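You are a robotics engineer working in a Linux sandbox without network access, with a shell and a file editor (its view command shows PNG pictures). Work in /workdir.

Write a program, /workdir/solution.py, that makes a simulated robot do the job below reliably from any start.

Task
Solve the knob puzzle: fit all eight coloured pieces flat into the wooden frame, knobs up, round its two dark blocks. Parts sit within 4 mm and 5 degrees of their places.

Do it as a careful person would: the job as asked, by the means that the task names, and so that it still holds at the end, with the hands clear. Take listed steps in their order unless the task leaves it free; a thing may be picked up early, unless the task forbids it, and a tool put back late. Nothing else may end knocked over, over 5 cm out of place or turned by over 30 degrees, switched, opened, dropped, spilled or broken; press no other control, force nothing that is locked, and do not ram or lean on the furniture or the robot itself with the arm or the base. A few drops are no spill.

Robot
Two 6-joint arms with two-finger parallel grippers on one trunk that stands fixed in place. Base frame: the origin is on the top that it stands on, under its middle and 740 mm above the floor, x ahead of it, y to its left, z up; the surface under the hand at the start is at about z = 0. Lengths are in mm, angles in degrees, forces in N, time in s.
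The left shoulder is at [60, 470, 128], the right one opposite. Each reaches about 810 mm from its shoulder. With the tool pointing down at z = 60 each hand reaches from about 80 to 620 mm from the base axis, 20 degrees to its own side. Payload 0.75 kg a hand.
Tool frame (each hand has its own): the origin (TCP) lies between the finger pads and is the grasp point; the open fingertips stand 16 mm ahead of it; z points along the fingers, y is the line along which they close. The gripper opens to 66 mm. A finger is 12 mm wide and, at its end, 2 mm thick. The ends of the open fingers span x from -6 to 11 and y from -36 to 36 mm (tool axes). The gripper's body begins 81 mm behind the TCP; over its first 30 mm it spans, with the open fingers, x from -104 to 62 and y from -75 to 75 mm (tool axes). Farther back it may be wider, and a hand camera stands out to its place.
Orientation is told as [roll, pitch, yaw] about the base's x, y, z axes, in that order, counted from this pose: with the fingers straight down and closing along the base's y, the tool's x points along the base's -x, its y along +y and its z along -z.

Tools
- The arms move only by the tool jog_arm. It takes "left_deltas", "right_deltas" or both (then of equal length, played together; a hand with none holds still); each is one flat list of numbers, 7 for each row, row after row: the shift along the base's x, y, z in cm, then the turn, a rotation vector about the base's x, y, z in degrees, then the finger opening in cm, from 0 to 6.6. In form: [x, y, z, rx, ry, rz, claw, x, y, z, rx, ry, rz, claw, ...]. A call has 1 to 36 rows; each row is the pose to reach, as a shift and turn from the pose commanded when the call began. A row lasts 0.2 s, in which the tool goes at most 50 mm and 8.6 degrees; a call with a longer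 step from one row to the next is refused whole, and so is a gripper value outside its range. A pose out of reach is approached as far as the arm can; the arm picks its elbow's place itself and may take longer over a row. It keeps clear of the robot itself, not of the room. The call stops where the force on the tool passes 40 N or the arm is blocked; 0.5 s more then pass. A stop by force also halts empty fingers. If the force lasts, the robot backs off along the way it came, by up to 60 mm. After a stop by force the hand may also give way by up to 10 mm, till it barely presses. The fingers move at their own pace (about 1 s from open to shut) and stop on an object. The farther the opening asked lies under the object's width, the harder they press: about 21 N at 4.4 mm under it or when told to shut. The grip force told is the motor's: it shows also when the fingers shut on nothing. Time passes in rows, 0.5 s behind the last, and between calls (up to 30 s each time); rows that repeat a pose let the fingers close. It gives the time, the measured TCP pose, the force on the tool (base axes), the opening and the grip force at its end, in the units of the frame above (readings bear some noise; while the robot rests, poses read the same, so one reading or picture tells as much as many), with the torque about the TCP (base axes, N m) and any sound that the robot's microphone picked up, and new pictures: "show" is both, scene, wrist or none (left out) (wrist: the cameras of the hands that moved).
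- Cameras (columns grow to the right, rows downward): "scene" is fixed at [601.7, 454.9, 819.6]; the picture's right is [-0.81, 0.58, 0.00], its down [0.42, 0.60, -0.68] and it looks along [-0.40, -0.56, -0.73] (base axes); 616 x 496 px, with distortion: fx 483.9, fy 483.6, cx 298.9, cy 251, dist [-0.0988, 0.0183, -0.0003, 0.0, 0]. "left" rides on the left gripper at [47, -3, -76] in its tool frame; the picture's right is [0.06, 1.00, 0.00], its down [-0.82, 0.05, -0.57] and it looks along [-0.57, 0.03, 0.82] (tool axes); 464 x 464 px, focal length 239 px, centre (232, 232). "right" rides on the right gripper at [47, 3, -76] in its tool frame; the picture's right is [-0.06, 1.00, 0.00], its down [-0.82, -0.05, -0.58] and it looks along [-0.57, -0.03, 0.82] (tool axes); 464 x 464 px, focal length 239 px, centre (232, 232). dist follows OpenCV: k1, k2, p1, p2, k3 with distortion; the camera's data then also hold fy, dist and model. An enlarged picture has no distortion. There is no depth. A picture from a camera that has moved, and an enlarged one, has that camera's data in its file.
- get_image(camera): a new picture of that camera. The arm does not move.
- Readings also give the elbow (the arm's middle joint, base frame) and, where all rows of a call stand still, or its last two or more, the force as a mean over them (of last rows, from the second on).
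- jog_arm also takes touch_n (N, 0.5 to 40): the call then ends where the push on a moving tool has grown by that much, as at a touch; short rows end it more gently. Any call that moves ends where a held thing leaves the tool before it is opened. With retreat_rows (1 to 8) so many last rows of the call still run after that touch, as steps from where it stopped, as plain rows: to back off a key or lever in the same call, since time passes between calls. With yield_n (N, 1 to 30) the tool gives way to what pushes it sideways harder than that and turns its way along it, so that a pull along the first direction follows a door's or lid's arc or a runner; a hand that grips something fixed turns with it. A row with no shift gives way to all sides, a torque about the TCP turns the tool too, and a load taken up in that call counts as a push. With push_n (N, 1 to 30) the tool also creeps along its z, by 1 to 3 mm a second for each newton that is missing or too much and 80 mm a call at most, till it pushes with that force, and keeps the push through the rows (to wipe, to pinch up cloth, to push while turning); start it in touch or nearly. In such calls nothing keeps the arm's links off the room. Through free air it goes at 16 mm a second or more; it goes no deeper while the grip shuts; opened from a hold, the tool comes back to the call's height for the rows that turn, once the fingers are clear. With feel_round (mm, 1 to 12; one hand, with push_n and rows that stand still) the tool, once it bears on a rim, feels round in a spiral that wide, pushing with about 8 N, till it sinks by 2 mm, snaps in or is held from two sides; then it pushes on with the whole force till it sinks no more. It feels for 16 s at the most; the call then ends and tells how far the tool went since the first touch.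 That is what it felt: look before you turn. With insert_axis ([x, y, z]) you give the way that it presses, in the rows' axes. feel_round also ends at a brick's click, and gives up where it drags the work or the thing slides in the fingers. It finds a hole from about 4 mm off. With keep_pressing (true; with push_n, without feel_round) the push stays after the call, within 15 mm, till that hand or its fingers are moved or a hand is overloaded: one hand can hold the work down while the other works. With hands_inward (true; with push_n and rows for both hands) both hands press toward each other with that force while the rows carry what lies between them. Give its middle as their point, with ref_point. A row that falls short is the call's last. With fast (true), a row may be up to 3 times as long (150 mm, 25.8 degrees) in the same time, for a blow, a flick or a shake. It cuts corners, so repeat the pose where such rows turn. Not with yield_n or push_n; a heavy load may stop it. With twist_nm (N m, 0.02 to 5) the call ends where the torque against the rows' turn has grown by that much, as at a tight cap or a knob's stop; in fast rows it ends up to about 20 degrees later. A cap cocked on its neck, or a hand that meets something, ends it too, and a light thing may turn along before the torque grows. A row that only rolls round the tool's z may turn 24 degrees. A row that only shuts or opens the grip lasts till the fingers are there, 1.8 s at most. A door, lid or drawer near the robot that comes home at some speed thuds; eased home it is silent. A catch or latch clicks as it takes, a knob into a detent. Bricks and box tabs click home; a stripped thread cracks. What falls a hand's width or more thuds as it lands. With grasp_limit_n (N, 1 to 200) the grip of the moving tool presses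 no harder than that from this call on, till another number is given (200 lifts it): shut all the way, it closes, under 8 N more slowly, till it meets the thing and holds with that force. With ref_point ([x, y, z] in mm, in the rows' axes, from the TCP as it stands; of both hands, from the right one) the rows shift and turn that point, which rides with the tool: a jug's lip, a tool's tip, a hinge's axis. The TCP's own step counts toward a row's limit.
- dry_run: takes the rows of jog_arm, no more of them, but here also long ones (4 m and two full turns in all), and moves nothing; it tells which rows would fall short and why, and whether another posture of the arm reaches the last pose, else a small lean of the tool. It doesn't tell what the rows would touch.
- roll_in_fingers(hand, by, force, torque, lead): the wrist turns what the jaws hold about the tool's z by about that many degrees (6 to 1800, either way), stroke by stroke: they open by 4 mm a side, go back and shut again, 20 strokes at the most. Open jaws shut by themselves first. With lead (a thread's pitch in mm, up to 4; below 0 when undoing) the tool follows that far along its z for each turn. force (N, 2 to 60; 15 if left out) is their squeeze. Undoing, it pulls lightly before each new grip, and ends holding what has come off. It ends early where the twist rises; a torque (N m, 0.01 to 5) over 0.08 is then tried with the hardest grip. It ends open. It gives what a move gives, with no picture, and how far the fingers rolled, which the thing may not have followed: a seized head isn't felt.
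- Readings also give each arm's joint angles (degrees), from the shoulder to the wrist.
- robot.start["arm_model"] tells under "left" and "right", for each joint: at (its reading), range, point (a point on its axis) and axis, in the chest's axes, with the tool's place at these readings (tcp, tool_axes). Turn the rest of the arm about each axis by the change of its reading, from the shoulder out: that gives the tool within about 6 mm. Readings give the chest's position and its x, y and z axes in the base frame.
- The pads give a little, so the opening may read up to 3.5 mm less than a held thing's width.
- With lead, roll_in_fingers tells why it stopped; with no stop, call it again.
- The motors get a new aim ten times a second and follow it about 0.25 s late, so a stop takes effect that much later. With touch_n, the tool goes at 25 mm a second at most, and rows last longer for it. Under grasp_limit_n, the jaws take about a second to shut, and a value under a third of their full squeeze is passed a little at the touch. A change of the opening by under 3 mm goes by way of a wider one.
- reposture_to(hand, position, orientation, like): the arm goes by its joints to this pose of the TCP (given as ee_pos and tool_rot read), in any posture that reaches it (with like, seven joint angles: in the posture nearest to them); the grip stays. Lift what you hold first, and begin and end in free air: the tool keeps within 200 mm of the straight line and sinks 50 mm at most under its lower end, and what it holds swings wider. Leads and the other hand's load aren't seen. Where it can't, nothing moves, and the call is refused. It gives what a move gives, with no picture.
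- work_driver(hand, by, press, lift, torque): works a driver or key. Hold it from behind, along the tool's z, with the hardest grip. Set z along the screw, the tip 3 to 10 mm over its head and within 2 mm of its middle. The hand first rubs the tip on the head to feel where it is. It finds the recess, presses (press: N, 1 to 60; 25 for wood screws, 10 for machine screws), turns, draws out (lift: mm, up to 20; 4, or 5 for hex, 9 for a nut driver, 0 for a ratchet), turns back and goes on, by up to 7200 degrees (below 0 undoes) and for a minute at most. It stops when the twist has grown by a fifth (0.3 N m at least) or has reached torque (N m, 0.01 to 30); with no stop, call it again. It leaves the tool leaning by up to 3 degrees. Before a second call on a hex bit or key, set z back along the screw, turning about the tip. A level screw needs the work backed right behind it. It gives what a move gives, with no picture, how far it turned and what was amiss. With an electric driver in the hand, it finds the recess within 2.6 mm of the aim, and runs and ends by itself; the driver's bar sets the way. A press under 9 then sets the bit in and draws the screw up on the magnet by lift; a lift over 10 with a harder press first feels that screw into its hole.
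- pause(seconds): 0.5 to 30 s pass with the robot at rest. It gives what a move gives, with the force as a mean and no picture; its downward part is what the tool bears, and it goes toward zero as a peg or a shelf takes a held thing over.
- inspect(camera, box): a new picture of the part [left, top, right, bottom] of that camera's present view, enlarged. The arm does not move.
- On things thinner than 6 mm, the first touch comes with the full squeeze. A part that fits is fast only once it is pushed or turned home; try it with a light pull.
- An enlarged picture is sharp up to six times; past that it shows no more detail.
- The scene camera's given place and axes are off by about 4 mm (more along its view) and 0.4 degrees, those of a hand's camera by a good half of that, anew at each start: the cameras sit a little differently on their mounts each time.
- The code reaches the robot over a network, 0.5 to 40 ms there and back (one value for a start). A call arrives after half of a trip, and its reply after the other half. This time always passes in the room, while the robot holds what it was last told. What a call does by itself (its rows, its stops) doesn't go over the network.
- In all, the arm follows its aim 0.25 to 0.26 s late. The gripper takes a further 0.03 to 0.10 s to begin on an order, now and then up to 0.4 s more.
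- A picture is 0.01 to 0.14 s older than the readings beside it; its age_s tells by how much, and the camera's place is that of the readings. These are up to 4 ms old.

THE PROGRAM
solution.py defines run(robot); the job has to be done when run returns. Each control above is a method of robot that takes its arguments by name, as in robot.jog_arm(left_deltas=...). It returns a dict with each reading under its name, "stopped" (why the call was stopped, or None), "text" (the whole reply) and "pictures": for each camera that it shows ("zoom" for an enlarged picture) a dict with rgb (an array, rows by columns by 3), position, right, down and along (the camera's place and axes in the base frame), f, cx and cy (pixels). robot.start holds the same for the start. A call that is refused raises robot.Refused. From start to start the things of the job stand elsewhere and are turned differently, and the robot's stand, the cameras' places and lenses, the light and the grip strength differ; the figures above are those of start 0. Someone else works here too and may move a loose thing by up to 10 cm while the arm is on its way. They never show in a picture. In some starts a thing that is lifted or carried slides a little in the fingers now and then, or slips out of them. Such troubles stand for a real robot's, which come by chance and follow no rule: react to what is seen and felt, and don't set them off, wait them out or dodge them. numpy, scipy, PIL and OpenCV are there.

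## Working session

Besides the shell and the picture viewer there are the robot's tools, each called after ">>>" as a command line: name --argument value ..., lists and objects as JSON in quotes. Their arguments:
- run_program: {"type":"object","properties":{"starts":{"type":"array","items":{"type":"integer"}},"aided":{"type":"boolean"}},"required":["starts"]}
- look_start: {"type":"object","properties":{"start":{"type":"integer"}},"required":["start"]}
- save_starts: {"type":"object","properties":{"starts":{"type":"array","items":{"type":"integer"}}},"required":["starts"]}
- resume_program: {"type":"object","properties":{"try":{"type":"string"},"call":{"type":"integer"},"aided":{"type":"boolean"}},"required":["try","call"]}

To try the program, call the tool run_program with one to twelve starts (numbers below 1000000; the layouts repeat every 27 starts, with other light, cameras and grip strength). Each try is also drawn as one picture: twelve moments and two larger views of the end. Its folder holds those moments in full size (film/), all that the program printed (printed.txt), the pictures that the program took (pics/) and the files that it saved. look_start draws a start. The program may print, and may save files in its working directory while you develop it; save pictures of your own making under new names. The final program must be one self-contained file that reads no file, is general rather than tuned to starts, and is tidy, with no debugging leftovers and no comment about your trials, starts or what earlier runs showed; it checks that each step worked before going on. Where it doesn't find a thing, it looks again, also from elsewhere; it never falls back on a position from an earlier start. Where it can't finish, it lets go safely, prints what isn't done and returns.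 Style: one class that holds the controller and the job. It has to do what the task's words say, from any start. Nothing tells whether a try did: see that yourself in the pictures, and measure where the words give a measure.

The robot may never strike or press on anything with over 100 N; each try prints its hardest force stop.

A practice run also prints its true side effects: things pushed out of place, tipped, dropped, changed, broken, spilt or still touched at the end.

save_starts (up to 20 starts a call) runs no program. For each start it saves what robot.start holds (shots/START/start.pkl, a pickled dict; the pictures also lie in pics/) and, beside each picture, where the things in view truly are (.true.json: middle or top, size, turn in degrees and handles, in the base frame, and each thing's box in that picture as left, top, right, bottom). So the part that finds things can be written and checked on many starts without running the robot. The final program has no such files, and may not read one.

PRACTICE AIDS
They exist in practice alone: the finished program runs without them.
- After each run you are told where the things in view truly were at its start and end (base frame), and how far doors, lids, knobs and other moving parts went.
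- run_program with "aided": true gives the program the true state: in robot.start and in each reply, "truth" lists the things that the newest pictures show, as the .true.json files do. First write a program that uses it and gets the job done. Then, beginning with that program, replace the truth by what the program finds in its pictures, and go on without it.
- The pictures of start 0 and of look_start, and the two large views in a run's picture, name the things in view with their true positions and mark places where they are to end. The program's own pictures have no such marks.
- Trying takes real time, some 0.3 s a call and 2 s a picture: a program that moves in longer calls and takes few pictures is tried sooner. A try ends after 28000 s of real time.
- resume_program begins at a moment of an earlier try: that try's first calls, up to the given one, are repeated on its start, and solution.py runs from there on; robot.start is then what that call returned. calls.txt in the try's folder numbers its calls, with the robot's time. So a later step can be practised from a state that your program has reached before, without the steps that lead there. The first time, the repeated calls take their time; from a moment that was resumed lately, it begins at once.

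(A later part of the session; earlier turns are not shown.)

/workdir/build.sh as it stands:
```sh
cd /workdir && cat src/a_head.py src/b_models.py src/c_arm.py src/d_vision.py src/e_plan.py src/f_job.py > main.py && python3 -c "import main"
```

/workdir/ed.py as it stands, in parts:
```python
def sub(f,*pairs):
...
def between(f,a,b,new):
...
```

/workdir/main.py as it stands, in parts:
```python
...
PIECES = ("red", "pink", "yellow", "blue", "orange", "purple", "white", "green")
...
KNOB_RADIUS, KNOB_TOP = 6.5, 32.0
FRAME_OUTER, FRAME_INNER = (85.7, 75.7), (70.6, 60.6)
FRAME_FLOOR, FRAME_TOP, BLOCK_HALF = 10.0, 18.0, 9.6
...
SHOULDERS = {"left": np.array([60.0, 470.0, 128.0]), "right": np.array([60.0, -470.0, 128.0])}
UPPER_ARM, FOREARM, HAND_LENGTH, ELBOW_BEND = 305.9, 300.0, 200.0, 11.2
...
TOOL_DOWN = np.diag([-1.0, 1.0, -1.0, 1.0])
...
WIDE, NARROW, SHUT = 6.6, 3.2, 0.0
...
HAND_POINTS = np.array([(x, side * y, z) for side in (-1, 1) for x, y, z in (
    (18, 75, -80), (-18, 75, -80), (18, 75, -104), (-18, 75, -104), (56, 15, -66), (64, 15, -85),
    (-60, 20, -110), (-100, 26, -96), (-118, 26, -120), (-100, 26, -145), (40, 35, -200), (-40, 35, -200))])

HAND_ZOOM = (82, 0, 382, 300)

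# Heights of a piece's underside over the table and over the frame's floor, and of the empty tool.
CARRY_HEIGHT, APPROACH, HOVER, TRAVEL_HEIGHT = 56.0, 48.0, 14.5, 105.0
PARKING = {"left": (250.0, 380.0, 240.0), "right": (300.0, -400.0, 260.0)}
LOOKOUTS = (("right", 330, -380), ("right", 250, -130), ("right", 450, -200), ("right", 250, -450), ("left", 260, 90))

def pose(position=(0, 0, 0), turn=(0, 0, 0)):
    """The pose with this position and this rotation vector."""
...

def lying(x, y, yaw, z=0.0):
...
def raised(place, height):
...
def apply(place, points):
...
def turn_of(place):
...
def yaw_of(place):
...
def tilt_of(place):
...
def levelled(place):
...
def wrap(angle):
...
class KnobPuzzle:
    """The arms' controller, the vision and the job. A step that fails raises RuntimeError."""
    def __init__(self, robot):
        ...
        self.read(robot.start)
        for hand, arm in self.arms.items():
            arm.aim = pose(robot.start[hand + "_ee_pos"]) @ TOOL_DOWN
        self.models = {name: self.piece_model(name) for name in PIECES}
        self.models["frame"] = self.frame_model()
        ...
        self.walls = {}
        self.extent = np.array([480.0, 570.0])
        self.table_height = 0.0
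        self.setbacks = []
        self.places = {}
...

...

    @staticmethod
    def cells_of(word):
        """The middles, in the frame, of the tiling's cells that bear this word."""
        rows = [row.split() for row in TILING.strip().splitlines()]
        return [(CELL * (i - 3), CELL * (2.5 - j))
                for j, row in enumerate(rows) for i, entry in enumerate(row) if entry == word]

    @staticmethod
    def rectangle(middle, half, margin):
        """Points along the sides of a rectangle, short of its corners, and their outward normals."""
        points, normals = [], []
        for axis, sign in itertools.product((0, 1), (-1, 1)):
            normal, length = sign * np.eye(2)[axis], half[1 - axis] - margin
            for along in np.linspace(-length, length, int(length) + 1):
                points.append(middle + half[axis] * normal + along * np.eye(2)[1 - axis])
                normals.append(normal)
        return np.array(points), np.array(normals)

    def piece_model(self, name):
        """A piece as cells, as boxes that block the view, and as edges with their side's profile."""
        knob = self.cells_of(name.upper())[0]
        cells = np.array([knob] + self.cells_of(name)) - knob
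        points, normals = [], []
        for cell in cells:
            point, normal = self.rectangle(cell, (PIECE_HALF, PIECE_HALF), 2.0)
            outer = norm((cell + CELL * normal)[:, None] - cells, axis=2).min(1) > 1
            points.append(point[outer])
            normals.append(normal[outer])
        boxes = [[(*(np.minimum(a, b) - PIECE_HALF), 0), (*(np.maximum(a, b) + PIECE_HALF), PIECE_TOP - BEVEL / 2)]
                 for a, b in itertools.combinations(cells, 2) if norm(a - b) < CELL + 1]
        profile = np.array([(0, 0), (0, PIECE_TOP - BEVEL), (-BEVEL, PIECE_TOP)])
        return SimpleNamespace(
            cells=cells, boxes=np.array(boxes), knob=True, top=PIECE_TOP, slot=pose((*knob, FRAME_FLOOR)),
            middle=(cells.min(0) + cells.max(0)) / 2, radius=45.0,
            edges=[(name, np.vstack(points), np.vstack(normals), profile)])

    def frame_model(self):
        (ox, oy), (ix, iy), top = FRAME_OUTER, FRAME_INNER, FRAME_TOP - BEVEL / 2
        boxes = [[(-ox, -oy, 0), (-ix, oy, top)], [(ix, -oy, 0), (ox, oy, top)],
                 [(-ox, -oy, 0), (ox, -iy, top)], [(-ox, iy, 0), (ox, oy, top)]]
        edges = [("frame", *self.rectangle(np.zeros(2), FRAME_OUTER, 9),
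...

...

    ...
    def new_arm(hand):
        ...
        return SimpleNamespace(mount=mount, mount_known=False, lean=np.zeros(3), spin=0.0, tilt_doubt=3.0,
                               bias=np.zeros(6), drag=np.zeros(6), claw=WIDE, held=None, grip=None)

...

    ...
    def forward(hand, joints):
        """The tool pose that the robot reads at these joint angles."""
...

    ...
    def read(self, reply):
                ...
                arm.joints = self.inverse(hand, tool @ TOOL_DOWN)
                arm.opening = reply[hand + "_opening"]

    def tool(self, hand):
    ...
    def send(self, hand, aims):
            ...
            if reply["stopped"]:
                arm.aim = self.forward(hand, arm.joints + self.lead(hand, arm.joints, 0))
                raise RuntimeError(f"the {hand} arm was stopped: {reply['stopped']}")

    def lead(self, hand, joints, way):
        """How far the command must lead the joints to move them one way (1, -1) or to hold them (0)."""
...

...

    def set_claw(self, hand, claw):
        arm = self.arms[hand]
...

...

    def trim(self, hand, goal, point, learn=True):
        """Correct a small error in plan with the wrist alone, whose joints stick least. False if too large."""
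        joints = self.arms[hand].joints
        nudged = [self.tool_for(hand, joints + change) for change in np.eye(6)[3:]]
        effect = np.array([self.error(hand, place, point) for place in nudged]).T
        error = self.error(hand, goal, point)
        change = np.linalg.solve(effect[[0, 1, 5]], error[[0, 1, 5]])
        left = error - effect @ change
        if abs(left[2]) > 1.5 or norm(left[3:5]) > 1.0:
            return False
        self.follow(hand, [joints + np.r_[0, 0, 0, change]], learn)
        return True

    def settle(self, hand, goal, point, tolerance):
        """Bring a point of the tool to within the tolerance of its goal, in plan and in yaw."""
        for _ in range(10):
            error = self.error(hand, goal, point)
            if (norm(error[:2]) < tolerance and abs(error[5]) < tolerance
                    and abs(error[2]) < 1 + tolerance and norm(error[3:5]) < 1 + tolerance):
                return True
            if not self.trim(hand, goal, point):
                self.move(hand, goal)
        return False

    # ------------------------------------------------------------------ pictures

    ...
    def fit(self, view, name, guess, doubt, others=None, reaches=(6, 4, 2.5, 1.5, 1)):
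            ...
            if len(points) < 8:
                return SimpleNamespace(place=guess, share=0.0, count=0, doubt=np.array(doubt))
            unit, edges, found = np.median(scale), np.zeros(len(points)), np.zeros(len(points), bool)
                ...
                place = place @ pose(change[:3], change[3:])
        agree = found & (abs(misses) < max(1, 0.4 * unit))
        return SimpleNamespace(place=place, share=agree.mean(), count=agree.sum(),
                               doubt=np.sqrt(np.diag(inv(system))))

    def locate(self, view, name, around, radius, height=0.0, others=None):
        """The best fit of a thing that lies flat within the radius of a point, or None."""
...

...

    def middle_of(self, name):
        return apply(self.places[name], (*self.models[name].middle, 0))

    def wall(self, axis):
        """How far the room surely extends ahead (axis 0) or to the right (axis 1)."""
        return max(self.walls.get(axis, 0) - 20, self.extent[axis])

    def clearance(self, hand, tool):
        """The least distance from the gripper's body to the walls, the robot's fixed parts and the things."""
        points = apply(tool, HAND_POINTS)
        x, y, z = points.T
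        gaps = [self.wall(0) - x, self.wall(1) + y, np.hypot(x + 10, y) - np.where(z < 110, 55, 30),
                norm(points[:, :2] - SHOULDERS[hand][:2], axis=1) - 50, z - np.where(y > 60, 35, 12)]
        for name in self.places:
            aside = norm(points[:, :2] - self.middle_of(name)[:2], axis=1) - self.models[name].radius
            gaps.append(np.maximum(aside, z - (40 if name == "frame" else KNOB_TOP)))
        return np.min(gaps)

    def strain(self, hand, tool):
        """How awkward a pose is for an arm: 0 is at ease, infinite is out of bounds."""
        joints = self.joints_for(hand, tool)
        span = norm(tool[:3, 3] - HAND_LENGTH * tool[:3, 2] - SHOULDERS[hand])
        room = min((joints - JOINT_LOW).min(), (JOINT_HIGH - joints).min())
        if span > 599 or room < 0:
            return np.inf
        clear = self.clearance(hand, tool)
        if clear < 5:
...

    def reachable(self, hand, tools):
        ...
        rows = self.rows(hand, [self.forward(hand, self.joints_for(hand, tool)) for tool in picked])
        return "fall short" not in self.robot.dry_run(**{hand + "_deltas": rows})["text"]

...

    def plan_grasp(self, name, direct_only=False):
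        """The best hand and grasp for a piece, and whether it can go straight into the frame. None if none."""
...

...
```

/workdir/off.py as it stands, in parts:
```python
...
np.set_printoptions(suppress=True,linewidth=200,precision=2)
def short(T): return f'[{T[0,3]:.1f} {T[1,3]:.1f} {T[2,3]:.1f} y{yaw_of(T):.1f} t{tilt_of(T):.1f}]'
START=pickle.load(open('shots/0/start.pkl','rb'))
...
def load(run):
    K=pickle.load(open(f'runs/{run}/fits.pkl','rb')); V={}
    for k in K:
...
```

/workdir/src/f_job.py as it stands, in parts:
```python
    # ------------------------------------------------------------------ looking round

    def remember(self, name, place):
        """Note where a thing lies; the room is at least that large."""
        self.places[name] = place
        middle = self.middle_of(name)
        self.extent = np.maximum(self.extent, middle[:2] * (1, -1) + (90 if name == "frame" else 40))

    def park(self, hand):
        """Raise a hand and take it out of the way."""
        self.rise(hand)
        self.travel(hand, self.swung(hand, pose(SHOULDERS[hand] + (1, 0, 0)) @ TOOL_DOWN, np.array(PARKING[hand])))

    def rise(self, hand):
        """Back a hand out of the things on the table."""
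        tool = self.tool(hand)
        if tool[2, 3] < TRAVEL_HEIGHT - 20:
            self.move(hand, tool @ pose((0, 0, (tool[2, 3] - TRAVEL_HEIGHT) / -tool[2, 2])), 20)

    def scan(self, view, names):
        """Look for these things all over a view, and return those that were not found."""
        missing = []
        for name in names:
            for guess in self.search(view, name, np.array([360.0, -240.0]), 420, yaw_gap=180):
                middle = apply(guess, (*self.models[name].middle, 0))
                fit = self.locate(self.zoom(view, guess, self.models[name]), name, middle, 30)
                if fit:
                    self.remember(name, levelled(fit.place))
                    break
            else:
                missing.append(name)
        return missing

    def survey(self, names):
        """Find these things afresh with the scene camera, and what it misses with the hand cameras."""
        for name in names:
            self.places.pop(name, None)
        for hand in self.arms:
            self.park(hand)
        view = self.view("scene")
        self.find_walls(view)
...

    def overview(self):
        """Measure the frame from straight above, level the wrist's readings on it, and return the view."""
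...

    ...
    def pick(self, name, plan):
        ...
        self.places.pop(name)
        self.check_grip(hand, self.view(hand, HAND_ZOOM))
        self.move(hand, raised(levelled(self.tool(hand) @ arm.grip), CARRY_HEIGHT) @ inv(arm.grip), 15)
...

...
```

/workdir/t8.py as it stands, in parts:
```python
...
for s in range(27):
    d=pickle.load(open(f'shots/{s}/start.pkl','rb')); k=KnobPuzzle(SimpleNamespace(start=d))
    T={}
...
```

View /workdir/pics/m.png

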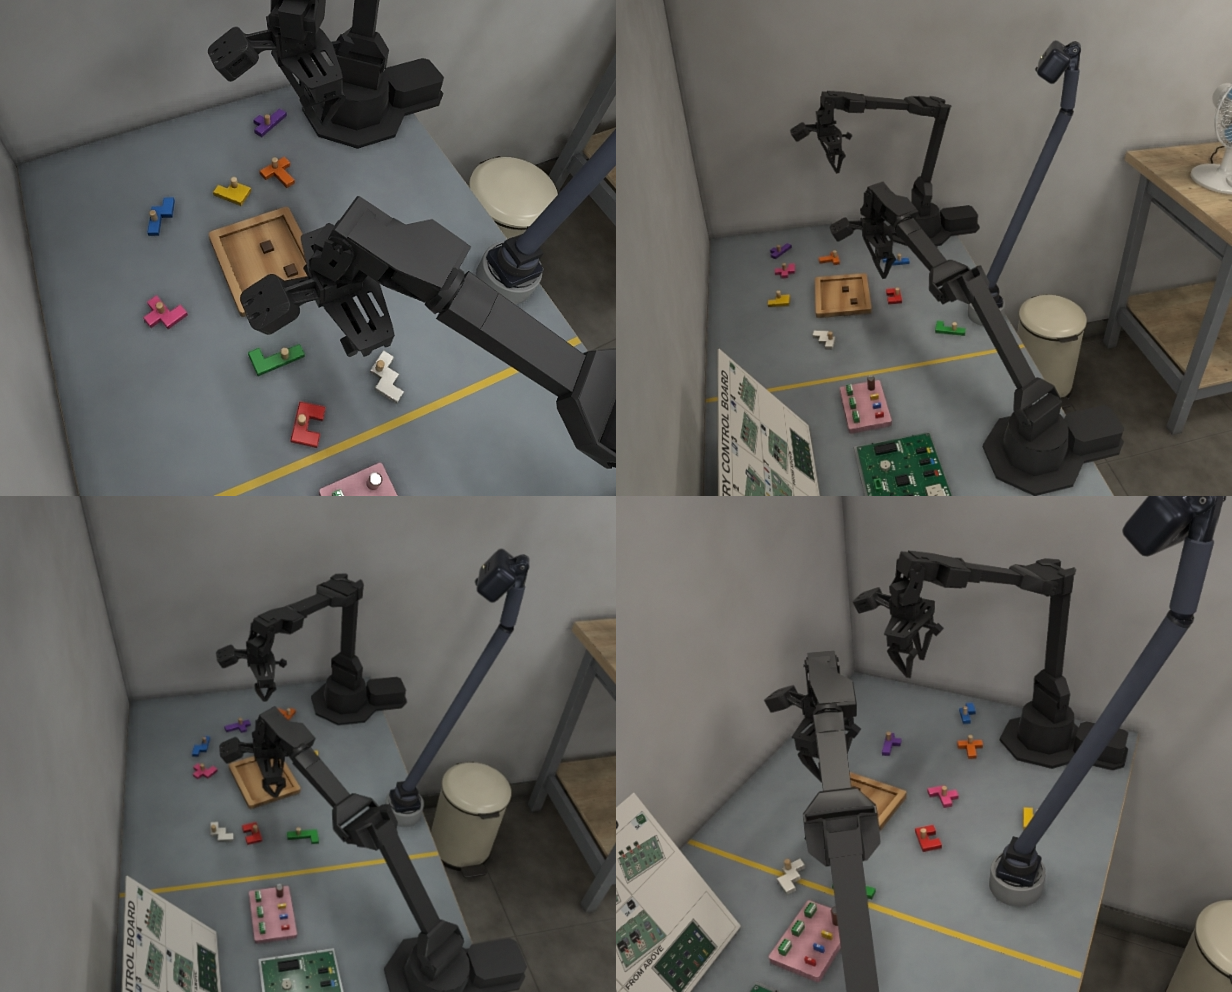

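```bash
cd /workdir
python3 - <<'E'
from ed import *
sub('src/a_head.py',
('''HAND_ZOOM = (82, 0, 382, 300)
''','''UPPER_ARM_POINTS = np.array([(-15, -35, 305), (-15, 35, 305)])

HAND_ZOOM = (82, 0, 382, 300)
GRASP_YAWS, GRASP_LEANS = range(0, 360, 12), (0, 10, -10, 20, -20, 28, -28, 35, -35, 42, -42)
'''),
('(40, 35, -200), (-40, 35, -200))])\n\n','(40, 35, -200), (-40, 35, -200))])\n'),
('"left": (250.0, 380.0, 240.0)','"left": (240.0, 380.0, 240.0)'))
sub('src/b_models.py',
('''        for hand, arm in self.arms.items():
            arm.aim = pose(robot.start[hand + "_ee_pos"]) @ TOOL_DOWN
''','''        for hand, arm in self.arms.items():
            arm.aim = self.forward(hand, arm.joints + self.lead(hand, arm.joints, 0))
'''),
('''        self.extent = np.array([480.0, 570.0])
        self.table_height = 0.0
''','''        self.extent = np.array([480.0, 570.0, 0.0])
'''))
sub('src/c_arm.py',
('claw=WIDE, held=None, grip=None)','claw=WIDE, parked=False,\n                               held=None, grip=None, origin=None)'),
('''                arm.opening = reply[hand + "_opening"]
''','''                arm.opening, arm.angles = reply[hand + "_opening"], reply[hand + "_joint angles"]
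'''),
('''                arm.aim = self.forward(hand, arm.joints + self.lead(hand, arm.joints, 0))
                raise''','''                arm.aim = self.forward(hand, arm.joints)
                raise'''))
between('src/c_arm.py','    def lead(self','    def set_claw','''    def anchor(self, hand):
        """Command the present aim outright, so that the robot's aim and this program's agree."""
        arm = self.arms[hand]
        angles = Rotation.from_matrix((arm.aim @ TOOL_DOWN)[:3, :3]).as_euler("xyz", degrees=True)
        self.read(self.robot.reposture_to(hand=hand, position=arm.aim[:3, 3].tolist(), orientation=angles.tolist(),
                                          like=list(arm.angles)))
        arm.bias[:] = 0

    def lead(self, hand, joints, way):
        """How far the command must lead the joints to move them one way (1, -1) or to hold them (0)."""
        arm, stretch = self.arms[hand], np.sin(np.radians(joints[1] + ELBOW_BEND))
        sag = np.array([0, -0.68 - 0.72 * stretch, -0.6, 0, 0, 0])
        friction = np.array([0.27, 0.45 + 0.45 * max(stretch, 0), 0.38 - 0.16 * stretch, 0.1, 0.12, 0.23])
        return sag + arm.bias + way * friction * (1 + arm.drag)

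    def follow(self, hand, path, learn=True):
        """Lead the joints along a path against their friction, and learn from where they stop."""
        arm = self.arms[hand]
        ways = np.clip(np.diff(np.vstack([arm.joints, path]), axis=0) * len(path) / 0.05, -1, 1)
        aims = [self.forward(hand, joints + self.lead(hand, joints, way)) for joints, way in zip(path, ways)]
        goal, way = path[-1], ways[-1]
        rest, arm.parked = self.lead(hand, goal, 0), False
        self.send(hand, aims + aims[-1:] * 2 + [self.forward(hand, goal + rest)])
        if learn:
            miss = np.clip(goal - arm.joints, -0.6, 0.6)
            friction = (self.lead(hand, goal, 1) - rest) / (1 + arm.drag)
            arm.bias += np.array([0.2, 0.45, 0.25, 0.15, 0.2, 0.2]) * miss
            arm.drag = np.clip(arm.drag + 0.12 * miss * way / friction, -0.7, 1.5)

''')
between('src/c_arm.py','    def trim(self','    def settle','''    def trim(self, hand, goal, point, learn=True):
        """Correct a small error with as few joints as will do, since each one that slips adds scatter."""
        joints, error = self.arms[hand].joints, self.error(hand, goal, point)
        for free, axes in (([3, 4, 5], [0, 1, 5]), ([1, 3, 4, 5], [0, 1, 2, 5])):
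            nudges = np.eye(6)[free]
            effect = np.array([self.error(hand, self.tool_for(hand, joints + nudge), point) for nudge in nudges]).T
            change = np.linalg.solve(effect[axes], error[axes])
            left = error - effect @ change
            if abs(left[2]) < 1 and norm(left[3:5]) < 1.4 and abs(change).max() < 3:
                return self.follow(hand, [joints + np.where(abs(change) > 0.07, change, 0) @ nudges], learn)
        self.move(hand, goal, learn=learn)

''')
between('src/c_arm.py','    def settle',None,'''    def settle(self, hand, goal, point, tolerance):
        """Bring a point of the tool to within about the tolerance of its goal, in plan and in yaw."""
        for slack in tolerance * np.linspace(1, 2, 10):
            error = self.error(hand, goal, point)
            if norm(error[:2]) < slack and abs(error[5]) < slack and norm(error[2:5] / (1 + slack)) < 1:
                return
            self.trim(hand, goal, point)

''')
between('src/e_plan.py','    def middle_of','    def strain','''    def middle_of(self, name):
        return apply(self.places[name], (*self.models[name].middle, 0))

    def on_frame(self, name):
        """Whether a loose piece may lie on the frame or in it."""
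        local = apply(inv(self.places["frame"]), self.middle_of(name))
        return (abs(local[:2]) < np.add(FRAME_OUTER, 20)).all()

    def wall(self, axis):
        """How far the room surely extends ahead (axis 0) or to the right (axis 1)."""
        return max(self.walls.get(axis, 0) - 20, self.extent[axis])

    def clearance(self, hand, tool):
        """The least distance from the arm to the walls, the robot's fixed parts, the things and the next workplace."""
        points, joints = apply(tool, HAND_POINTS), self.joints_for(hand, tool)
        x, y, z = points.T
        gaps = [self.wall(0) - x, self.wall(1) + y, np.hypot(x + 10, y) - np.where(z < 110, 55, 30),
                norm(points[:, :2] - SHOULDERS[hand][:2], axis=1) - 50, z - np.where(y > 60, 35, 12),
                np.maximum(400 - x, self.extent[2] + 120 - y)]
        for name in self.places:
            aside = norm(points[:, :2] - self.middle_of(name)[:2], axis=1) - self.models[name].radius
            gaps.append(np.maximum(aside, z - (40 if name == "frame" else KNOB_TOP)))
        upper_arm = apply(pose(SHOULDERS[hand], (0, 0, joints[0])) @ pose(turn=(0, joints[1], 0)), UPPER_ARM_POINTS)
        return min(np.min(gaps), self.wall(1) + 5 + upper_arm[:, 1].min())

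''')
between('src/e_plan.py','    def plan_grasp',None,'''    @staticmethod
    def lookout(tool):
        return tool @ pose((0, 0, -75))

    def effort(self, hand, place, grasp):
        """How awkward it is to take or leave a piece at this place with this grasp."""
        tool, worst = place @ grasp, 0
        for stop in (tool, raised(tool, CARRY_HEIGHT), self.lookout(tool)):
            if np.isfinite(worst):
                worst = max(worst, self.strain(hand, stop))
        return 2 * worst

    def dislike(self, name, hand, yaw, lean):
        """The cost of a grasp for its lean, and for being like one that has failed."""
        failures = sum(other[:2] == (name, hand) and abs(wrap(other[2] - yaw)) < 40 for other in self.setbacks)
        return abs(lean) / (16 if lean > 0 else 10) + 1.5 * failures

    def insertions(self, name):
        """The grasps with which the right hand can put a piece into its slot, easiest first: cost, yaw, lean."""
        slot, options = self.places["frame"] @ self.models[name].slot, []
        for yaw in GRASP_YAWS:
            costs = {lean: self.effort("right", slot, self.grasp_pose(yaw, lean)) for lean in GRASP_LEANS}
            if np.isfinite(min(costs.values())):
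                blur = min(4.0, 3 * self.blur(name, yaw))
                options += [(cost + blur + 1.5 * self.dislike(name, "right", yaw, lean), yaw, lean)
                            for lean, cost in costs.items() if np.isfinite(cost)]
        if not options:
            raise RuntimeError(f"the {name} piece's slot is out of reach")
        return sorted(options)

    def plan_grasp(self, name):
        """The best hand and grasp for a piece, and whether the piece can then go straight into the frame."""
        place, insertions = self.places[name], self.insertions(name)
        options = [(cost, "right", yaw, lean, True) for cost, yaw, lean in insertions]
        options += [(insertions[0][0] + (5 if hand == "right" else 6) + self.dislike(name, hand, yaw, lean),
                     hand, yaw, lean, False)
                    for hand, yaw, lean in itertools.product(self.arms, GRASP_YAWS, GRASP_LEANS)]
        options = sorted((cost + self.effort(hand, place, self.grasp_pose(yaw, lean)), hand, yaw, lean, direct)
                         for cost, hand, yaw, lean, direct in options)
        for cost, hand, yaw, lean, direct in options[:25]:
            grasp = self.grasp_pose(yaw, lean)
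            self.park("left" if hand == "right" else "right")
            route = self.leg(hand, self.tool(hand), self.lookout(place @ grasp), 60, arc=True)
            if np.isfinite(cost) and self.reachable(hand, route + [place @ grasp]):
                return SimpleNamespace(hand=hand, yaw=yaw, grasp=grasp, direct=direct, cost=cost)
        raise RuntimeError(f"the {name} piece is out of reach")

    def free_spot(self, hand):
        """A place on the bare table for the held piece, from which the right hand best takes it to its slot."""
        arm, model = self.arms[hand], self.models[self.arms[hand].held]
        now, spots = self.tool(hand) @ arm.grip, []
        for x, y in itertools.product(range(130, int(self.wall(0)) - 60, 20),
                                      range(int(min(40, self.extent[2])), 60 - int(self.wall(1)), -20)):
            middle, out = np.array([x, y, 0.0]), norm((x, y) - SHOULDERS["right"][:2])
            gap = min(norm(middle - self.middle_of(other)) - self.models[other].radius for other in self.places)
            if gap > model.radius + 12 and out > 180:
                spot = levelled(self.swung(hand, now, middle))
                cost = (max(0, 100 - gap) / 25 + max(0, out - 500, 280 - out) / 25 + norm(middle - now[:3, 3]) / 300
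                        + max(0, x + 170 - self.wall(0), 170 - y - self.wall(1)) / 25)
                spots.append((cost + min(12, self.effort(hand, spot @ pose((*-model.middle, 0)), inv(arm.grip))),
                              cost, spot))
        insertions, options = self.insertions(arm.held)[:12], []
        for _, cost, spot in sorted(spots, key=lambda option: option[0])[:12]:
            for turn in range(-180, 180, 20):
                place = spot @ lying(0, 0, turn) @ pose((*-model.middle, 0))
                total = cost + abs(turn) / 200 + self.effort(hand, place, inv(arm.grip))
                if np.isfinite(total):
                    onward = min(more + self.effort("right", place, self.grasp_pose(yaw, lean))
                                 for more, yaw, lean in insertions)
                    options.append((total + min(onward, insertions[0][0] + 7), place))
        if not options:
            raise RuntimeError("there is no free spot on the table")
        return min(options, key=lambda option: option[0])[1]

''')
between('src/d_vision.py','    def locate',None,'''    def refit(self, view, name, guess, doubt, others=None):
        """Fit a piece near a guess, or freely tilted and raised where that matches the view clearly better."""
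        near = self.fit(view, name, guess, doubt, others)
        free = self.fit(view, name, guess, np.maximum(doubt, (6, 6, 8, 8, 8, 10)), others, (10, 6, 4, 2.5, 1.5, 1))
        return free if free.score > 1.2 * near.score else near

    def locate(self, view, name, around, radius, heights=(0,), others=None):
        """The best fit of a thing that lies within the radius of a point, or None."""
        tilt = view.arm.tilt_doubt if view.arm else 0.4
        doubt = (20, 20, 8 if view.arm else 1, tilt, tilt, 10)
        fit = self.fit if name == "frame" else self.refit
        fits = [fit(view, name, guess, doubt, others)
                for height in heights for guess in self.search(view, name, around, radius, height)]
        best = max(fits, key=lambda fit: fit.share * fit.score, default=None)
        return best if best and best.share > 0.55 and best.count > (80 if name == "frame" else 25) else None

''')
sub('src/d_vision.py',
('share=0.0, count=0, doubt=np.array(doubt))','share=0.0, count=0, score=0.0, doubt=np.array(doubt))'),
('''        agree = found & (abs(misses) < max(1, 0.4 * unit))
        return SimpleNamespace(place=place, share=agree.mean(), count=agree.sum(),
                               doubt=np.sqrt(np.diag(inv(system))))
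''','''        misfit = np.where(found, abs(misses) / max(1, 0.4 * unit), 9)
        return SimpleNamespace(place=place, share=(misfit < 1).mean(), count=(misfit < 1).sum(),
                               score=np.exp(-misfit ** 2).sum(), doubt=np.sqrt(np.diag(inv(system))))
'''))
open('src/f_job.py','w').write('''    # ------------------------------------------------------------------ looking round

    def remember(self, name, place):
        """Note where a thing lies; the free part of the table is at least that large."""
        self.places[name] = place
        (x, y, _), margin = self.middle_of(name), 90 if name == "frame" else 40
        self.extent = np.maximum(self.extent, (x + margin, margin - y, y))

    def rise(self, hand):
        """Back a hand out of the things on the table."""
        tool = self.tool(hand)
        if tool[2, 3] < TRAVEL_HEIGHT - 20:
            self.move(hand, tool @ pose((0, 0, (tool[2, 3] - TRAVEL_HEIGHT) / -tool[2, 2])), 20)

    def park(self, hand):
        """Raise a hand and take it out of the way."""
        if not self.arms[hand].parked:
            self.rise(hand)
            self.travel(hand, self.upright(hand, PARKING[hand]))
            self.anchor(hand)
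            self.arms[hand].parked = True

    def upright(self, hand, position):
        """The tool pointing down at this position, with the wrist unturned."""
        return pose(position, (0, 0, self.heading(hand, np.array(position)))) @ TOOL_DOWN

    def hand_view(self, hand):
        view = self.view(hand)
        if not view.arm.mount_known and view.opening > 60:
            self.find_mount(view)
        return view

    def scan(self, view, names):
        """Look for these things all over a view, and return those that were not found."""
        missing = []
        for name in names:
            for guess in self.search(view, name, np.array([360.0, -240.0]), 420, yaw_gap=180):
                middle = apply(guess, (*self.models[name].middle, 0))
                fit = self.locate(self.zoom(view, guess, self.models[name]), name, middle, 30)
                if fit:
                    self.remember(name, levelled(fit.place))
                    break
            else:
                missing.append(name)
        return missing

    def search_table(self, names):
        """Look for these things with the hand cameras from several places."""
        for hand, x, y in LOOKOUTS:
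            if names:
                self.park("left" if hand == "right" else "right")
                self.rise(hand)
                self.set_claw(hand, WIDE)
                self.travel(hand, self.upright(hand, (x, y, 230)))
                names = self.scan(self.hand_view(hand), names)

    def unseated(self):
        return [name for name in PIECES if name not in self.seated]

    def survey(self):
        """Find the frame and the loose pieces afresh, with the arms out of the way."""
        for hand in self.arms:
            self.park(hand)
        view = self.view("scene")
        self.find_walls(view)
        self.places = {}
        if "frame" in self.scan(view, ["frame"] + self.unseated()):
            self.search_table(["frame"])
        if "frame" not in self.places:
            raise RuntimeError("the frame is not to be seen")

    def in_frame(self, but=None):
        """The poses of the frame and of the pieces seated in it."""
        frame = self.places["frame"]
        return {"frame": frame, **{name: frame @ seat for name, seat in self.seated.items() if name != but}}

    def overview(self, leans=(0, 12, -12, 24, -24)):
        """Measure the frame and the pieces in it from above, and level the wrist's readings on it."""
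        arm, frame = self.arms["right"], self.places["frame"]
        self.park("left")
        self.rise("right")
        self.set_claw("right", WIDE)
        now = yaw_of(self.tool("right") @ TOOL_DOWN)
        options = [(abs(lean) / 10 + abs(turn) / 200,
                    lying(*frame[:2, 3], now + turn) @ pose(turn=(0, lean, 0)) @ TOOL_DOWN @ pose((12, 0, -160)))
                   for turn in range(-180, 180, 20) for lean in leans]
        self.travel("right", min(options, key=lambda option: option[0] + self.strain("right", option[1]))[1])
        view = self.hand_view("right")
        fit = self.locate(view, "frame", frame[:2, 3], 130)
        if not fit or norm((fit.place - frame)[:2, 3]) > 40:
            raise RuntimeError("the frame is not where it was")
        view = self.zoom(view, fit.place, self.models["frame"])
        fit = self.fit(view, "frame", fit.place, (5, 5, 5, 2, 2, 2), reaches=(3, 2, 1))
        spin, seen = wrap(yaw_of(frame) - yaw_of(fit.place)), inv(view.pose) @ fit.place
        if arm.tilt_doubt > 1 and abs(spin) < 10:
            arm.spin -= spin
        arm.lean += apply(lying(0, 0, -self.heading("right", self.tool("right")[:3, 3])),
                          turn_of(levelled(fit.place) @ inv(fit.place)))
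        arm.tilt_doubt, view.pose = 0.6, self.tool("right") @ arm.mount
        self.remember("frame", view.pose @ seen)
        self.audit(view)

    def seat_of(self, view, name):
        """A piece's pose in the frame if the view shows it flat in its slot, else None."""
        model, frame, others = self.models[name], self.places["frame"], self.in_frame(but=name)
        flat = self.fit(view, name, frame @ self.seated.get(name, model.slot), (2, 2, 0.05, 0.05, 0.05, 2),
                        others, (4, 3, 2, 1))
        free = self.fit(view, name, flat.place, (4, 4, 6, 6, 6, 3), others, (4, 3, 2, 1))
        cells, seat = np.c_[model.cells, np.zeros(len(model.cells))], inv(frame) @ flat.place
        aside = norm(apply(seat, cells) - apply(model.slot, cells), axis=1).max()
        above = apply(inv(frame) @ free.place, cells)[:, 2].max() - FRAME_FLOOR
        return seat if flat.share > 0.5 and aside < 3.2 and (above < 4 or free.score < 1.2 * flat.score) else None

    def audit(self, view):
        """Tell from a view of the frame which pieces are seated, and where others lie on it."""
        doubtful = [name for name in PIECES if name not in self.places or self.on_frame(name)]
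        for name in doubtful:
            self.places.pop(name, None)
            self.seated[name] = self.seat_of(view, name)
            if self.seated[name] is None:
                del self.seated[name]
        for name in doubtful:
            if name not in self.seated:
                fit = self.locate(view, name, self.places["frame"][:2, 3], 110, (FRAME_FLOOR, 22), self.in_frame())
                if fit:
                    self.remember(name, fit.place)

    # ------------------------------------------------------------------ handling a piece

    def pick(self, name, plan):
        """Grip a piece by its knob and lift it. False if it lay elsewhere than planned."""
        hand, arm = plan.hand, self.arms[plan.hand]
        planned, middle = self.places[name], self.middle_of(name)
        heights, others = ((0, FRAME_FLOOR, 22), self.in_frame()) if self.on_frame(name) else ((0,), None)
        self.rise(hand)
        self.set_claw(hand, WIDE)
        self.travel(hand, self.lookout(planned @ plan.grasp))
        fit = self.locate(self.hand_view(hand), name, middle, 120, heights, others)
        if not fit:
            raise RuntimeError(f"the {name} piece is not where it was")
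        self.remember(name, fit.place)
        change = inv(planned) @ fit.place
        if norm(change[:2, 3]) > 35 or abs(yaw_of(change)) > 20 or np.isinf(self.effort(hand, fit.place, plan.grasp)):
            return False
        arm.claw = NARROW
        for gap in (32, 14):
            goal = fit.place @ plan.grasp @ pose((0, 0, -gap))
            self.move(hand, goal)
            self.settle(hand, goal, (0, 0, 0), 2.0)
            flat = tilt_of(fit.place) < 2.5 + arm.tilt_doubt
            tilt = arm.tilt_doubt if flat else 5
            fit = self.refit(self.view(hand, HAND_ZOOM), name, levelled(fit.place) if flat else fit.place,
                             (8, 8, 5, tilt, tilt, 5), others)
            if fit.share < 0.5:
                raise RuntimeError(f"the {name} piece was lost from sight")
            self.remember(name, fit.place)
        self.move(hand, fit.place @ plan.grasp)
        self.settle(hand, fit.place @ plan.grasp, (0, 0, 0), 1.2)
        self.set_claw(hand, SHUT)
        arm.held, arm.grip = name, inv(self.tool(hand)) @ self.places.pop(name)
        arm.origin = raised(levelled(fit.place), CARRY_HEIGHT) @ plan.grasp
        self.check_grip(hand, self.view(hand, HAND_ZOOM), others)
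        self.move(hand, raised(self.tool(hand), 20), 8)
        self.move(hand, arm.origin, 15)
        return True

    def holds(self, hand):
        return self.arms[hand].held and 6 < self.arms[hand].opening < 16

    def check_grip(self, hand, view, others=None):
        """Measure how the held piece sits in the fingers."""
        arm = self.arms[hand]
        if not self.holds(hand):
            raise RuntimeError(f"the {arm.held} piece's knob is not between the fingers")
        fit = self.refit(view, arm.held, self.tool(hand) @ arm.grip, (2, 2, 0.7, 0.7, 0.7, 3), others)
        if fit.share < 0.5:
            raise RuntimeError(f"the {arm.held} piece is not seen in the fingers")
        arm.grip = inv(self.tool(hand)) @ fit.place

    def lower(self, hand, place, height, step):
        """Lower the held piece in steps from this height over a place until it rests. Return the height reached."""
        arm = self.arms[hand]
        point = apply(arm.grip, (*self.models[arm.held].middle, 0))
        for aim in np.arange(height - step, -20, -step):
            self.trim(hand, raised(place, aim) @ inv(arm.grip), point, learn=False)
            height = apply(self.tool(hand), point)[2] - place[2, 3]
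            if height > aim + 4:
                break
        return height

    def release(self, hand):
        """Stop pressing, open the fingers and draw them back from the knob."""
        arm = self.arms[hand]
        self.follow(hand, [arm.joints], learn=False)
        self.set_claw(hand, NARROW)
        arm.held = None
        self.move(hand, self.tool(hand) @ pose((0, 0, -30)))

    def put_down(self, hand):
        """Set the held piece on a free spot of the table."""
        arm, spot = self.arms[hand], self.free_spot(hand)
        self.travel(hand, raised(spot, CARRY_HEIGHT) @ inv(arm.grip))
        self.check_grip(hand, self.view(hand, HAND_ZOOM))
        self.move(hand, raised(spot, 14) @ inv(arm.grip))
        self.lower(hand, spot, 14, 3)
        self.remember(arm.held, levelled(self.tool(hand) @ arm.grip))
        self.release(hand)

    def line_up(self, name, height, tolerance):
        """Look at the held piece and the frame, and bring the piece to this height over its slot."""
        arm = self.arms["right"]
        view = self.view("right")
        self.check_grip("right", view)
        fit = self.fit(view, "frame", levelled(self.places["frame"]), (3, 3, 2 if height > 30 else 0.4, 0.3, 0.3, 1),
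                       {name: self.tool("right") @ arm.grip})
        if fit.share < 0.55 or fit.doubt[:2].max() > 0.8:
            raise RuntimeError("the frame is not where it was")
        self.places["frame"] = fit.place
        goal = raised(fit.place @ self.models[name].slot, height) @ inv(arm.grip)
        point = apply(arm.grip, (*self.models[name].middle, 0))
        if np.isinf(self.strain("right", goal)):
            raise RuntimeError(f"the {name} piece has slid too far in the fingers")
        self.move("right", goal, 8)
        self.settle("right", goal, point, tolerance)

    def insert(self, name):
        """Carry the held piece over its slot, line it up by sight and lower it in."""
        arm, slot = self.arms["right"], self.models[name].slot
        self.travel("right", raised(self.places["frame"] @ slot, APPROACH) @ inv(arm.grip))
        self.line_up(name, APPROACH - 8, 1.2)
        self.line_up(name, HOVER + 5, 1.0)
        for _ in range(3):
            self.line_up(name, HOVER, 0.5)
            if self.lower("right", self.places["frame"] @ slot, HOVER, 2.5) < 5:
                self.release("right")
                self.seated[name] = slot
                return
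            self.move("right", raised(self.places["frame"] @ slot, HOVER + 5) @ inv(arm.grip), 8, learn=False)
        raise RuntimeError(f"the {name} piece does not go in")

    def handle(self, name):
        """Bring a piece into its slot, by way of a free spot on the table where one grasp will not do."""
        for _ in range(6):
            self.setbacks.append((name, None, 0))
            plan = self.plan_grasp(name)
            self.setbacks[-1] = (name, plan.hand, plan.yaw)
            if self.pick(name, plan):
                if plan.direct and tilt_of(self.arms[plan.hand].grip @ plan.grasp) < 8:
                    return self.insert(name)
                self.put_down(plan.hand)
            self.setbacks.pop()
        self.setbacks.append((name, plan.hand, plan.yaw))

    # ------------------------------------------------------------------ the job

    def urgency(self, name):
        """Pieces on the frame come first, awkward and far ones last."""
        far = norm(self.middle_of(name) - SHOULDERS["right"]) > 580
        above = 3 + self.middle_of(name)[2] / 100 if self.on_frame(name) else 0
        return above - 0.5 * far - sum(setback[0] == name for setback in self.setbacks)

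    def advance(self):
        """Check the frame, then seat one more piece. True once two views show all of them seated."""
        self.overview()
        if not self.unseated():
            self.overview(leans=(-24, 36))
        if not self.unseated():
            return True
        if len(self.places) == 1:
            self.survey()
            self.search_table([name for name in self.unseated() if name not in self.places])
        loose = [name for name in PIECES if name in self.places]
        if not loose:
            raise RuntimeError("a piece is not to be seen")
        self.handle(max(loose, key=self.urgency))
        return False

    def let_go(self, hand):
        """Empty a hand where it is, setting down what it holds."""
        arm = self.arms[hand]
        if self.holds(hand):
            place = levelled(self.tool(hand) @ arm.grip)
            self.lower(hand, raised(place, -place[2, 3]), place[2, 3], 3)
        if arm.held or arm.claw == SHUT:
            self.release(hand)

    def recover(self):
        """After a failed step, put a held piece back on the table and look at everything anew."""
        for hand, arm in self.arms.items():
            origin, arm.origin = arm.origin, None
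            if self.holds(hand) and origin is not None:
                self.move(hand, raised(self.tool(hand), max(0, (origin - self.tool(hand))[2, 3] + 10)))
                self.travel(hand, origin)
                self.scan(self.view("scene"), list(self.places))
                self.put_down(hand)
            self.let_go(hand)
        self.survey()

    def solve(self):
        """Seat the pieces one by one, starting over from a fresh look whenever a step fails."""
        failures, fresh, done = (RuntimeError, ValueError, self.robot.Refused), False, False
        for _ in range(ROUNDS):
            try:
                if not fresh:
                    self.recover()
                fresh, done = True, self.advance()
            except failures as failure:
                print(f"Looking again, since {failure}.")
                fresh = False
            if done:
                break
        for hand, step in itertools.product(self.arms, (self.let_go, self.park)):
            try:
                step(hand)
            except failures as failure:
                print(f"Not done: clearing the {hand} hand, since {failure}.")
        print("All eight pieces are seated." if done else f"Not done: seating {', '.join(self.unseated()) or 'unchecked'}.")


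def run(robot):
    KnobPuzzle(robot).solve()
''')
sub('src/a_head.py',('LOOKOUTS = (','ROUNDS = 30\nLOOKOUTS = ('))
E
sh build.sh
cat > dev.py <<'E'
import pickle,traceback,copy,os,sys,time
import main
from main import *
from vis import knob_of
np.set_printoptions(suppress=True,linewidth=200,precision=1)
def short(T): return f'[{T[0,3]:.1f} {T[1,3]:.1f} {T[2,3]:.1f} y{yaw_of(T):.1f} t{tilt_of(T):.1f}]'
def fs(f): return f'{short(f.place)} sh{f.share:.2f} n{f.count} sc{f.score:.0f}' if f else 'None'
class Spy:
    def __init__(s,r): s.r=r; s.start=r.start; s.n=0; s.truth={}; s.t=0; s.note(r.start); s.last=None
    def note(s,x):
        for t in x.get('truth',[]) or []:
            if 'puzzle' in t['name']: s.truth[t['name'].split()[0].replace('wooden','frame')]=dict(t,n=s.n)
        s.t=x.get('t',s.t)
    def __getattr__(s,k):
        f=getattr(s.r,k)
        if not callable(f) or isinstance(f,type): return f
        def g(**kw):
            x=f(**kw); s.n+=1; s.note(x)
            if k=='jog_arm':
                s.last=x
                extra=[l for l in x['text'].split('\n') if l and not l.startswith(('t:','left_','right_','chest','truth'))]
                if extra: OUT(f'{s.n:4d} SAYS',' | '.join(extra)[:250])
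            if k=='dry_run' and 'fall short' in x['text']: OUT(f'   dry: {x["text"][:200]}')
            return x
        return g
LOG=open('dev.txt','w')
def OUT(*a): print(*a,file=LOG,flush=True)
class Dev(KnobPuzzle):
    keep=[]; trail=[]
    def P(s,*a): OUT(f'{s.robot.n:4d}',*a)
    def tr(s,name):
        t=s.robot.truth.get(name)
        return f"TRUE{np.array(knob_of(t))} z{t['foot_top_z'][0]:.0f} t{t['tilt']}"+('' if t['n']>=s.robot.n-1 else ' old') if t else ''
    def as_view(s,camera,picture):
        v=super().as_view(camera,picture); v.rgb=picture['rgb']; v.n=s.robot.n; return v
    def fit(s,view,name,guess,doubt,others=None,*a,**k):
        f=super().fit(view,name,guess,doubt,others,*a,**k)
        fr=sys._getframe(1); caller=fr.f_code.co_name
        if caller=='refit': caller=fr.f_back.f_back.f_code.co_name
        s.trail.append(f)
        if caller in('line_up','overview'): s.P('    fit',caller,fs(f),np.round(f.doubt[:3],2).tolist())
        v=dict(view.__dict__); v.pop('image'); v['arm']=copy.copy(view.arm)
        s.keep.append(dict(view=v,name=name,guess=guess,doubt=doubt,others=others,fit=f,caller=caller,tb=s.table_colours[view.camera],seated=dict(s.seated),truth=s.robot.truth.get(name),frame=s.places.get('frame')))
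        return f
    def refit(s,view,name,*a,**k):
        f=super().refit(view,name,*a,**k); c=sys._getframe(1).f_code.co_name; n,fr=s.trail[-2:]
        if c in('pick','check_grip'): s.P('   ',c,name,fs(f),'FREE' if f is fr else 'near',f'{fr.score/(n.score+1e-9):.2f} t{tilt_of(fr.place):.1f}',s.tr(name))
        return f
    def seat_of(s,view,name):
        r=super().seat_of(view,name); fl,fr=s.trail[-2:]; S=inv(s.places['frame']@s.models[name].slot)
        s.P('    seat' if r is not None else '    UNSEATED',name,fs(SimpleNamespace(**{**fl.__dict__,'place':S@fl.place})),'free',short(S@fr.place),f'{fr.score/(fl.score+1e-9):.2f}',s.tr(name)); return r
    def locate(s,view,name,*a,**k):
        f=super().locate(view,name,*a,**k); s.P('  locate',view.camera,name,fs(f),s.tr(name)); return f
    def plan_grasp(s,name,*a,**k):
        t=time.process_time(); p=super().plan_grasp(name,*a,**k); s.P('PLAN',name,p.hand,p.yaw,f'lean {turn_of(pose(turn=(0,0,-p.yaw))@p.grasp@TOOL_DOWN)[1]:.0f}',p.direct,f'{p.cost:.1f} cpu{time.process_time()-t:.0f}'); return p
    def free_spot(s,hand):
        t=time.process_time(); p=super().free_spot(hand); s.P('SPOT',short(p),f'cpu{time.process_time()-t:.0f}'); return p
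    def overview(s,*a,**k):
        super().overview(*a,**k); ar=s.arms['right']; s.P('OVERVIEW',short(s.places['frame']),ar.lean,round(ar.spin,1),ar.mount[:3,3],{a:int(b) for a,b in s.walls.items()},'seated',len(s.seated),'bias',np.round(ar.bias,2).tolist(),'drag',ar.drag)
    def settle(s,hand,goal,point,tol):
        n=s.robot.n; super().settle(hand,goal,point,tol)
        if tol<.9 or s.robot.n-n>4: s.P('    settle',tol,s.robot.n-n,s.error(hand,goal,point))
    def lower(s,hand,place,*a):
        s.lowering=place; s.steps=[]
        try: r=super().lower(hand,place,*a)
        finally: s.lowering=None
        s.P('  LOWER',s.arms[hand].held,f'{r:.1f}',*s.steps); return r
    def trim(s,hand,goal,*a,**k):
        super().trim(hand,goal,*a,**k)
        if getattr(s,'lowering',None) is not None:
            d=inv(s.lowering)@s.tool(hand)@s.arms[hand].grip; s.steps.append(f"({d[0,3]:.1f} {d[1,3]:.1f} {d[2,3]:.1f} F{s.robot.last[hand+'_ft_force'][2]:.0f})")
    def advance(s):
        try: return super().advance()
        except Exception as e: s.P('TROUBLE',repr(e)); isinstance(e,RuntimeError) or OUT(traceback.format_exc()); raise
    def recover(s):
        try: return super().recover()
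        except Exception as e: s.P('TROUBLE in recover',repr(e)); isinstance(e,RuntimeError) or OUT(traceback.format_exc()); raise
def run(robot,cls=Dev):
    k=cls(Spy(robot))
    try: k.solve()
    except Exception: OUT(traceback.format_exc()); print(traceback.format_exc()[-400:])
    print('seated',len(k.seated),'calls',k.robot.n)
    pickle.dump(k.keep,open('fits.pkl','wb'))
E
cat > t11.py <<'E'
from off import *
import json,glob,sys,time
from vis import knob_of
def T(s):
    d={}
    for f in glob.glob(f'shots/{s}/pics/*.true.json'):
        j=json.load(open(f)); j=j if isinstance(j,list) else j.get('things',j)
        for t in j:
            if 'puzzle' in t['name']: d[t['name'].split()[0].replace('wooden','frame')]=t
    return d
class K(KnobPuzzle):
    def reachable(s,*a): return True
    def park(s,h): pass
for s in map(int,sys.argv[1:]):
    st=pickle.load(open(f'shots/{s}/start.pkl','rb')); p=K(SimpleNamespace(start=st))
    p.find_walls(p.as_view('scene',st['pictures']['scene']))
    for n,t in T(s).items(): p.remember(n,lying(*knob_of(t)))
    out=[]; t0=time.time()
    while len(p.places)>1:
        n=max([n for n in PIECES if n in p.places],key=p.urgency); o=n+':'
        try:
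          for i in range(4):
            pl=p.plan_grasp(n); lean=turn_of(pose(turn=(0,0,-pl.yaw))@pl.grasp@TOOL_DOWN)[1]
            o+=f"{pl.hand[0]}{lean:.0f}/{pl.cost:.0f}"; place=p.places.pop(n)
            if pl.direct: break
            a=p.arms[pl.hand]; a.held=n; a.grip=inv(pl.grasp); a.joints=p.joints_for(pl.hand,raised(place@pl.grasp,56))
            p.remember(n,p.free_spot(pl.hand)); o+='>'
        except RuntimeError as e: o+='FAIL '+str(e); p.places.pop(n,None)
        p.seated[n]=p.models[n].slot; out.append(o)
    print(s,int(p.wall(0)),int(p.wall(1)),*out,f'{time.time()-t0:.0f}s',flush=True)
E
(python3 t11.py 0 1 2 3 4 5 6 7 8 9 10 11 12 13 > /tmp/a.txt 2>&1 &  python3 t11.py 14 15 16 17 18 19 20 21 22 23 24 25 26 > /tmp/b.txt 2>&1; wait); cat /tmp/a.txt /tmp/b.txt
```

```text
0 724 570 yellow:r0/1 blue:r0/1 purple:r0/1 white:r0/1 red:r28/4 pink:r28/4 green:r20/3 8s
1 726 584 yellow:r0/1 blue:r0/1 orange:r10/2 purple:r28/4 green:r0/1 red:r28/4 pink:r20/3 white:r28/4 8s
2 718 676 red:r0/1 pink:r0/1 yellow:r0/1 blue:r0/1 orange:r0/1 purple:r0/1 white:r0/1 green:r0/1 8s
3 732 574 yellow:r0/1 blue:r0/1 orange:r0/1 purple:r10/2 red:r28/6 pink:r20/3 white:r10/2 green:r10/2 7s
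4 710 570 yellow:r0/1 blue:r0/1 orange:r0/1 purple:r0/1 white:r0/1 green:r10/2 red:r28/6 pink:r20/3 7s
5 670 570 yellow:r0/1 blue:r0/1 orange:r28/3 purple:r10/2 white:r0/1 red:r20/3 pink:r20/4 green:r28/5 7s
6 738 576 pink:r10/2 yellow:r20/4 blue:r10/2 orange:r20/3 purple:r0/1 green:r10/2 red:l28/10>r0/1 white:r20/5 11s
7 706 574 red:r0/1 yellow:r0/1 blue:r0/1 orange:r0/1 purple:r28/5 green:r0/1 pink:r28/4 white:l28/10>r0/1 12s
8 720 586 red:r0/1 yellow:r0/1 blue:r10/2 orange:r10/2 purple:r0/1 white:r0/1 green:r10/2 pink:l28/10>r0/1 11s
9 682 572 red:r0/1 yellow:r0/1 blue:r20/3 orange:r0/1 purple:r28/8 pink:r35/4 white:r28/3 green:r10/2 7s
10 724 570 red:r20/6 pink:r20/3 yellow:r-10/3 blue:r10/2 orange:r0/1 purple:r20/3 green:r10/2 white:r35/9 7s
11 732 586 pink:r10/2 yellow:r0/1 blue:r0/1 orange:r10/2 purple:r0/1 red:r28/6 white:l0/7>r0/1 green:l35/15>r10/2 12s
12 710 570 yellow:r0/1 blue:r0/1 orange:r20/4 purple:r0/1 white:r0/1 red:r20/3 pink:r20/3 green:r35/4 7s
13 572 570 red:r0/1 pink:r10/2 yellow:r10/2 blue:r28/7 orange:r0/1 purple:r20/4 white:r20/4 green:r0/1 7s
14 626 684 red:r0/1 pink:r0/1 yellow:r20/3 blue:r0/1 orange:r0/1 purple:r10/3 white:r0/1 green:r0/1 9s
15 730 600 red:r0/1 pink:r10/2 yellow:r0/1 blue:r0/1 orange:r10/2 purple:r0/1 green:r0/1 white:r28/4 8s
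16 716 570 pink:r0/1 blue:r0/1 orange:r0/1 purple:r0/1 green:r10/2 red:r20/3 white:r28/5 6s
17 722 570 red:r0/1 yellow:r0/1 blue:r0/1 orange:r20/3 purple:r20/3 green:r0/1 pink:l28/9>r0/1 white:r10/2 10s
18 616 588 pink:r0/1 yellow:r10/2 blue:r0/1 orange:r0/1 purple:r10/2 green:r0/1 red:r10/2 white:r20/3 7s
19 614 590 red:r10/2 pink:r10/2 yellow:r0/1 blue:r0/1 orange:r10/2 purple:r0/1 white:l0/7>r0/1 green:r28/4 12s
20 736 570 red:r0/1 pink:r0/1 yellow:r10/2 blue:r20/3 orange:r0/1 purple:r0/1 green:r0/1 white:r20/3 9s
21 718 596 red:r0/1 pink:r0/1 yellow:r0/1 blue:r0/1 orange:r0/1 purple:r0/1 green:r0/1 white:r42/12>r0/1 11s
22 734 582 pink:r10/2 blue:r20/3 purple:r0/1 green:r0/2 red:l10/7>r0/1 yellow:r20/5 orange:r10/2 white:l35/14>r0/1 13s
23 624 574 yellow:r0/2 blue:r10/2 orange:r0/1 purple:r0/1 white:r10/2 green:r0/1 red:r35/4 pink:r10/2 8s
24 738 570 red:r0/1 pink:r0/2 yellow:r0/1 blue:r10/2 orange:r0/1 purple:r28/4 green:r0/1 white:r10/2 7s
25 519 570 pink:r0/1 yellow:r0/1 blue:r28/4 orange:r0/1 purple:r28/6 green:r28/5 red:l28/9>r0/1 white:l0/9>r20/3 12s
26 716 570 red:r20/3 pink:r10/2 yellow:r0/1 blue:r10/2 orange:r0/1 purple:r28/9>r0/2 white:r35/7 green:r35/5 9s
```

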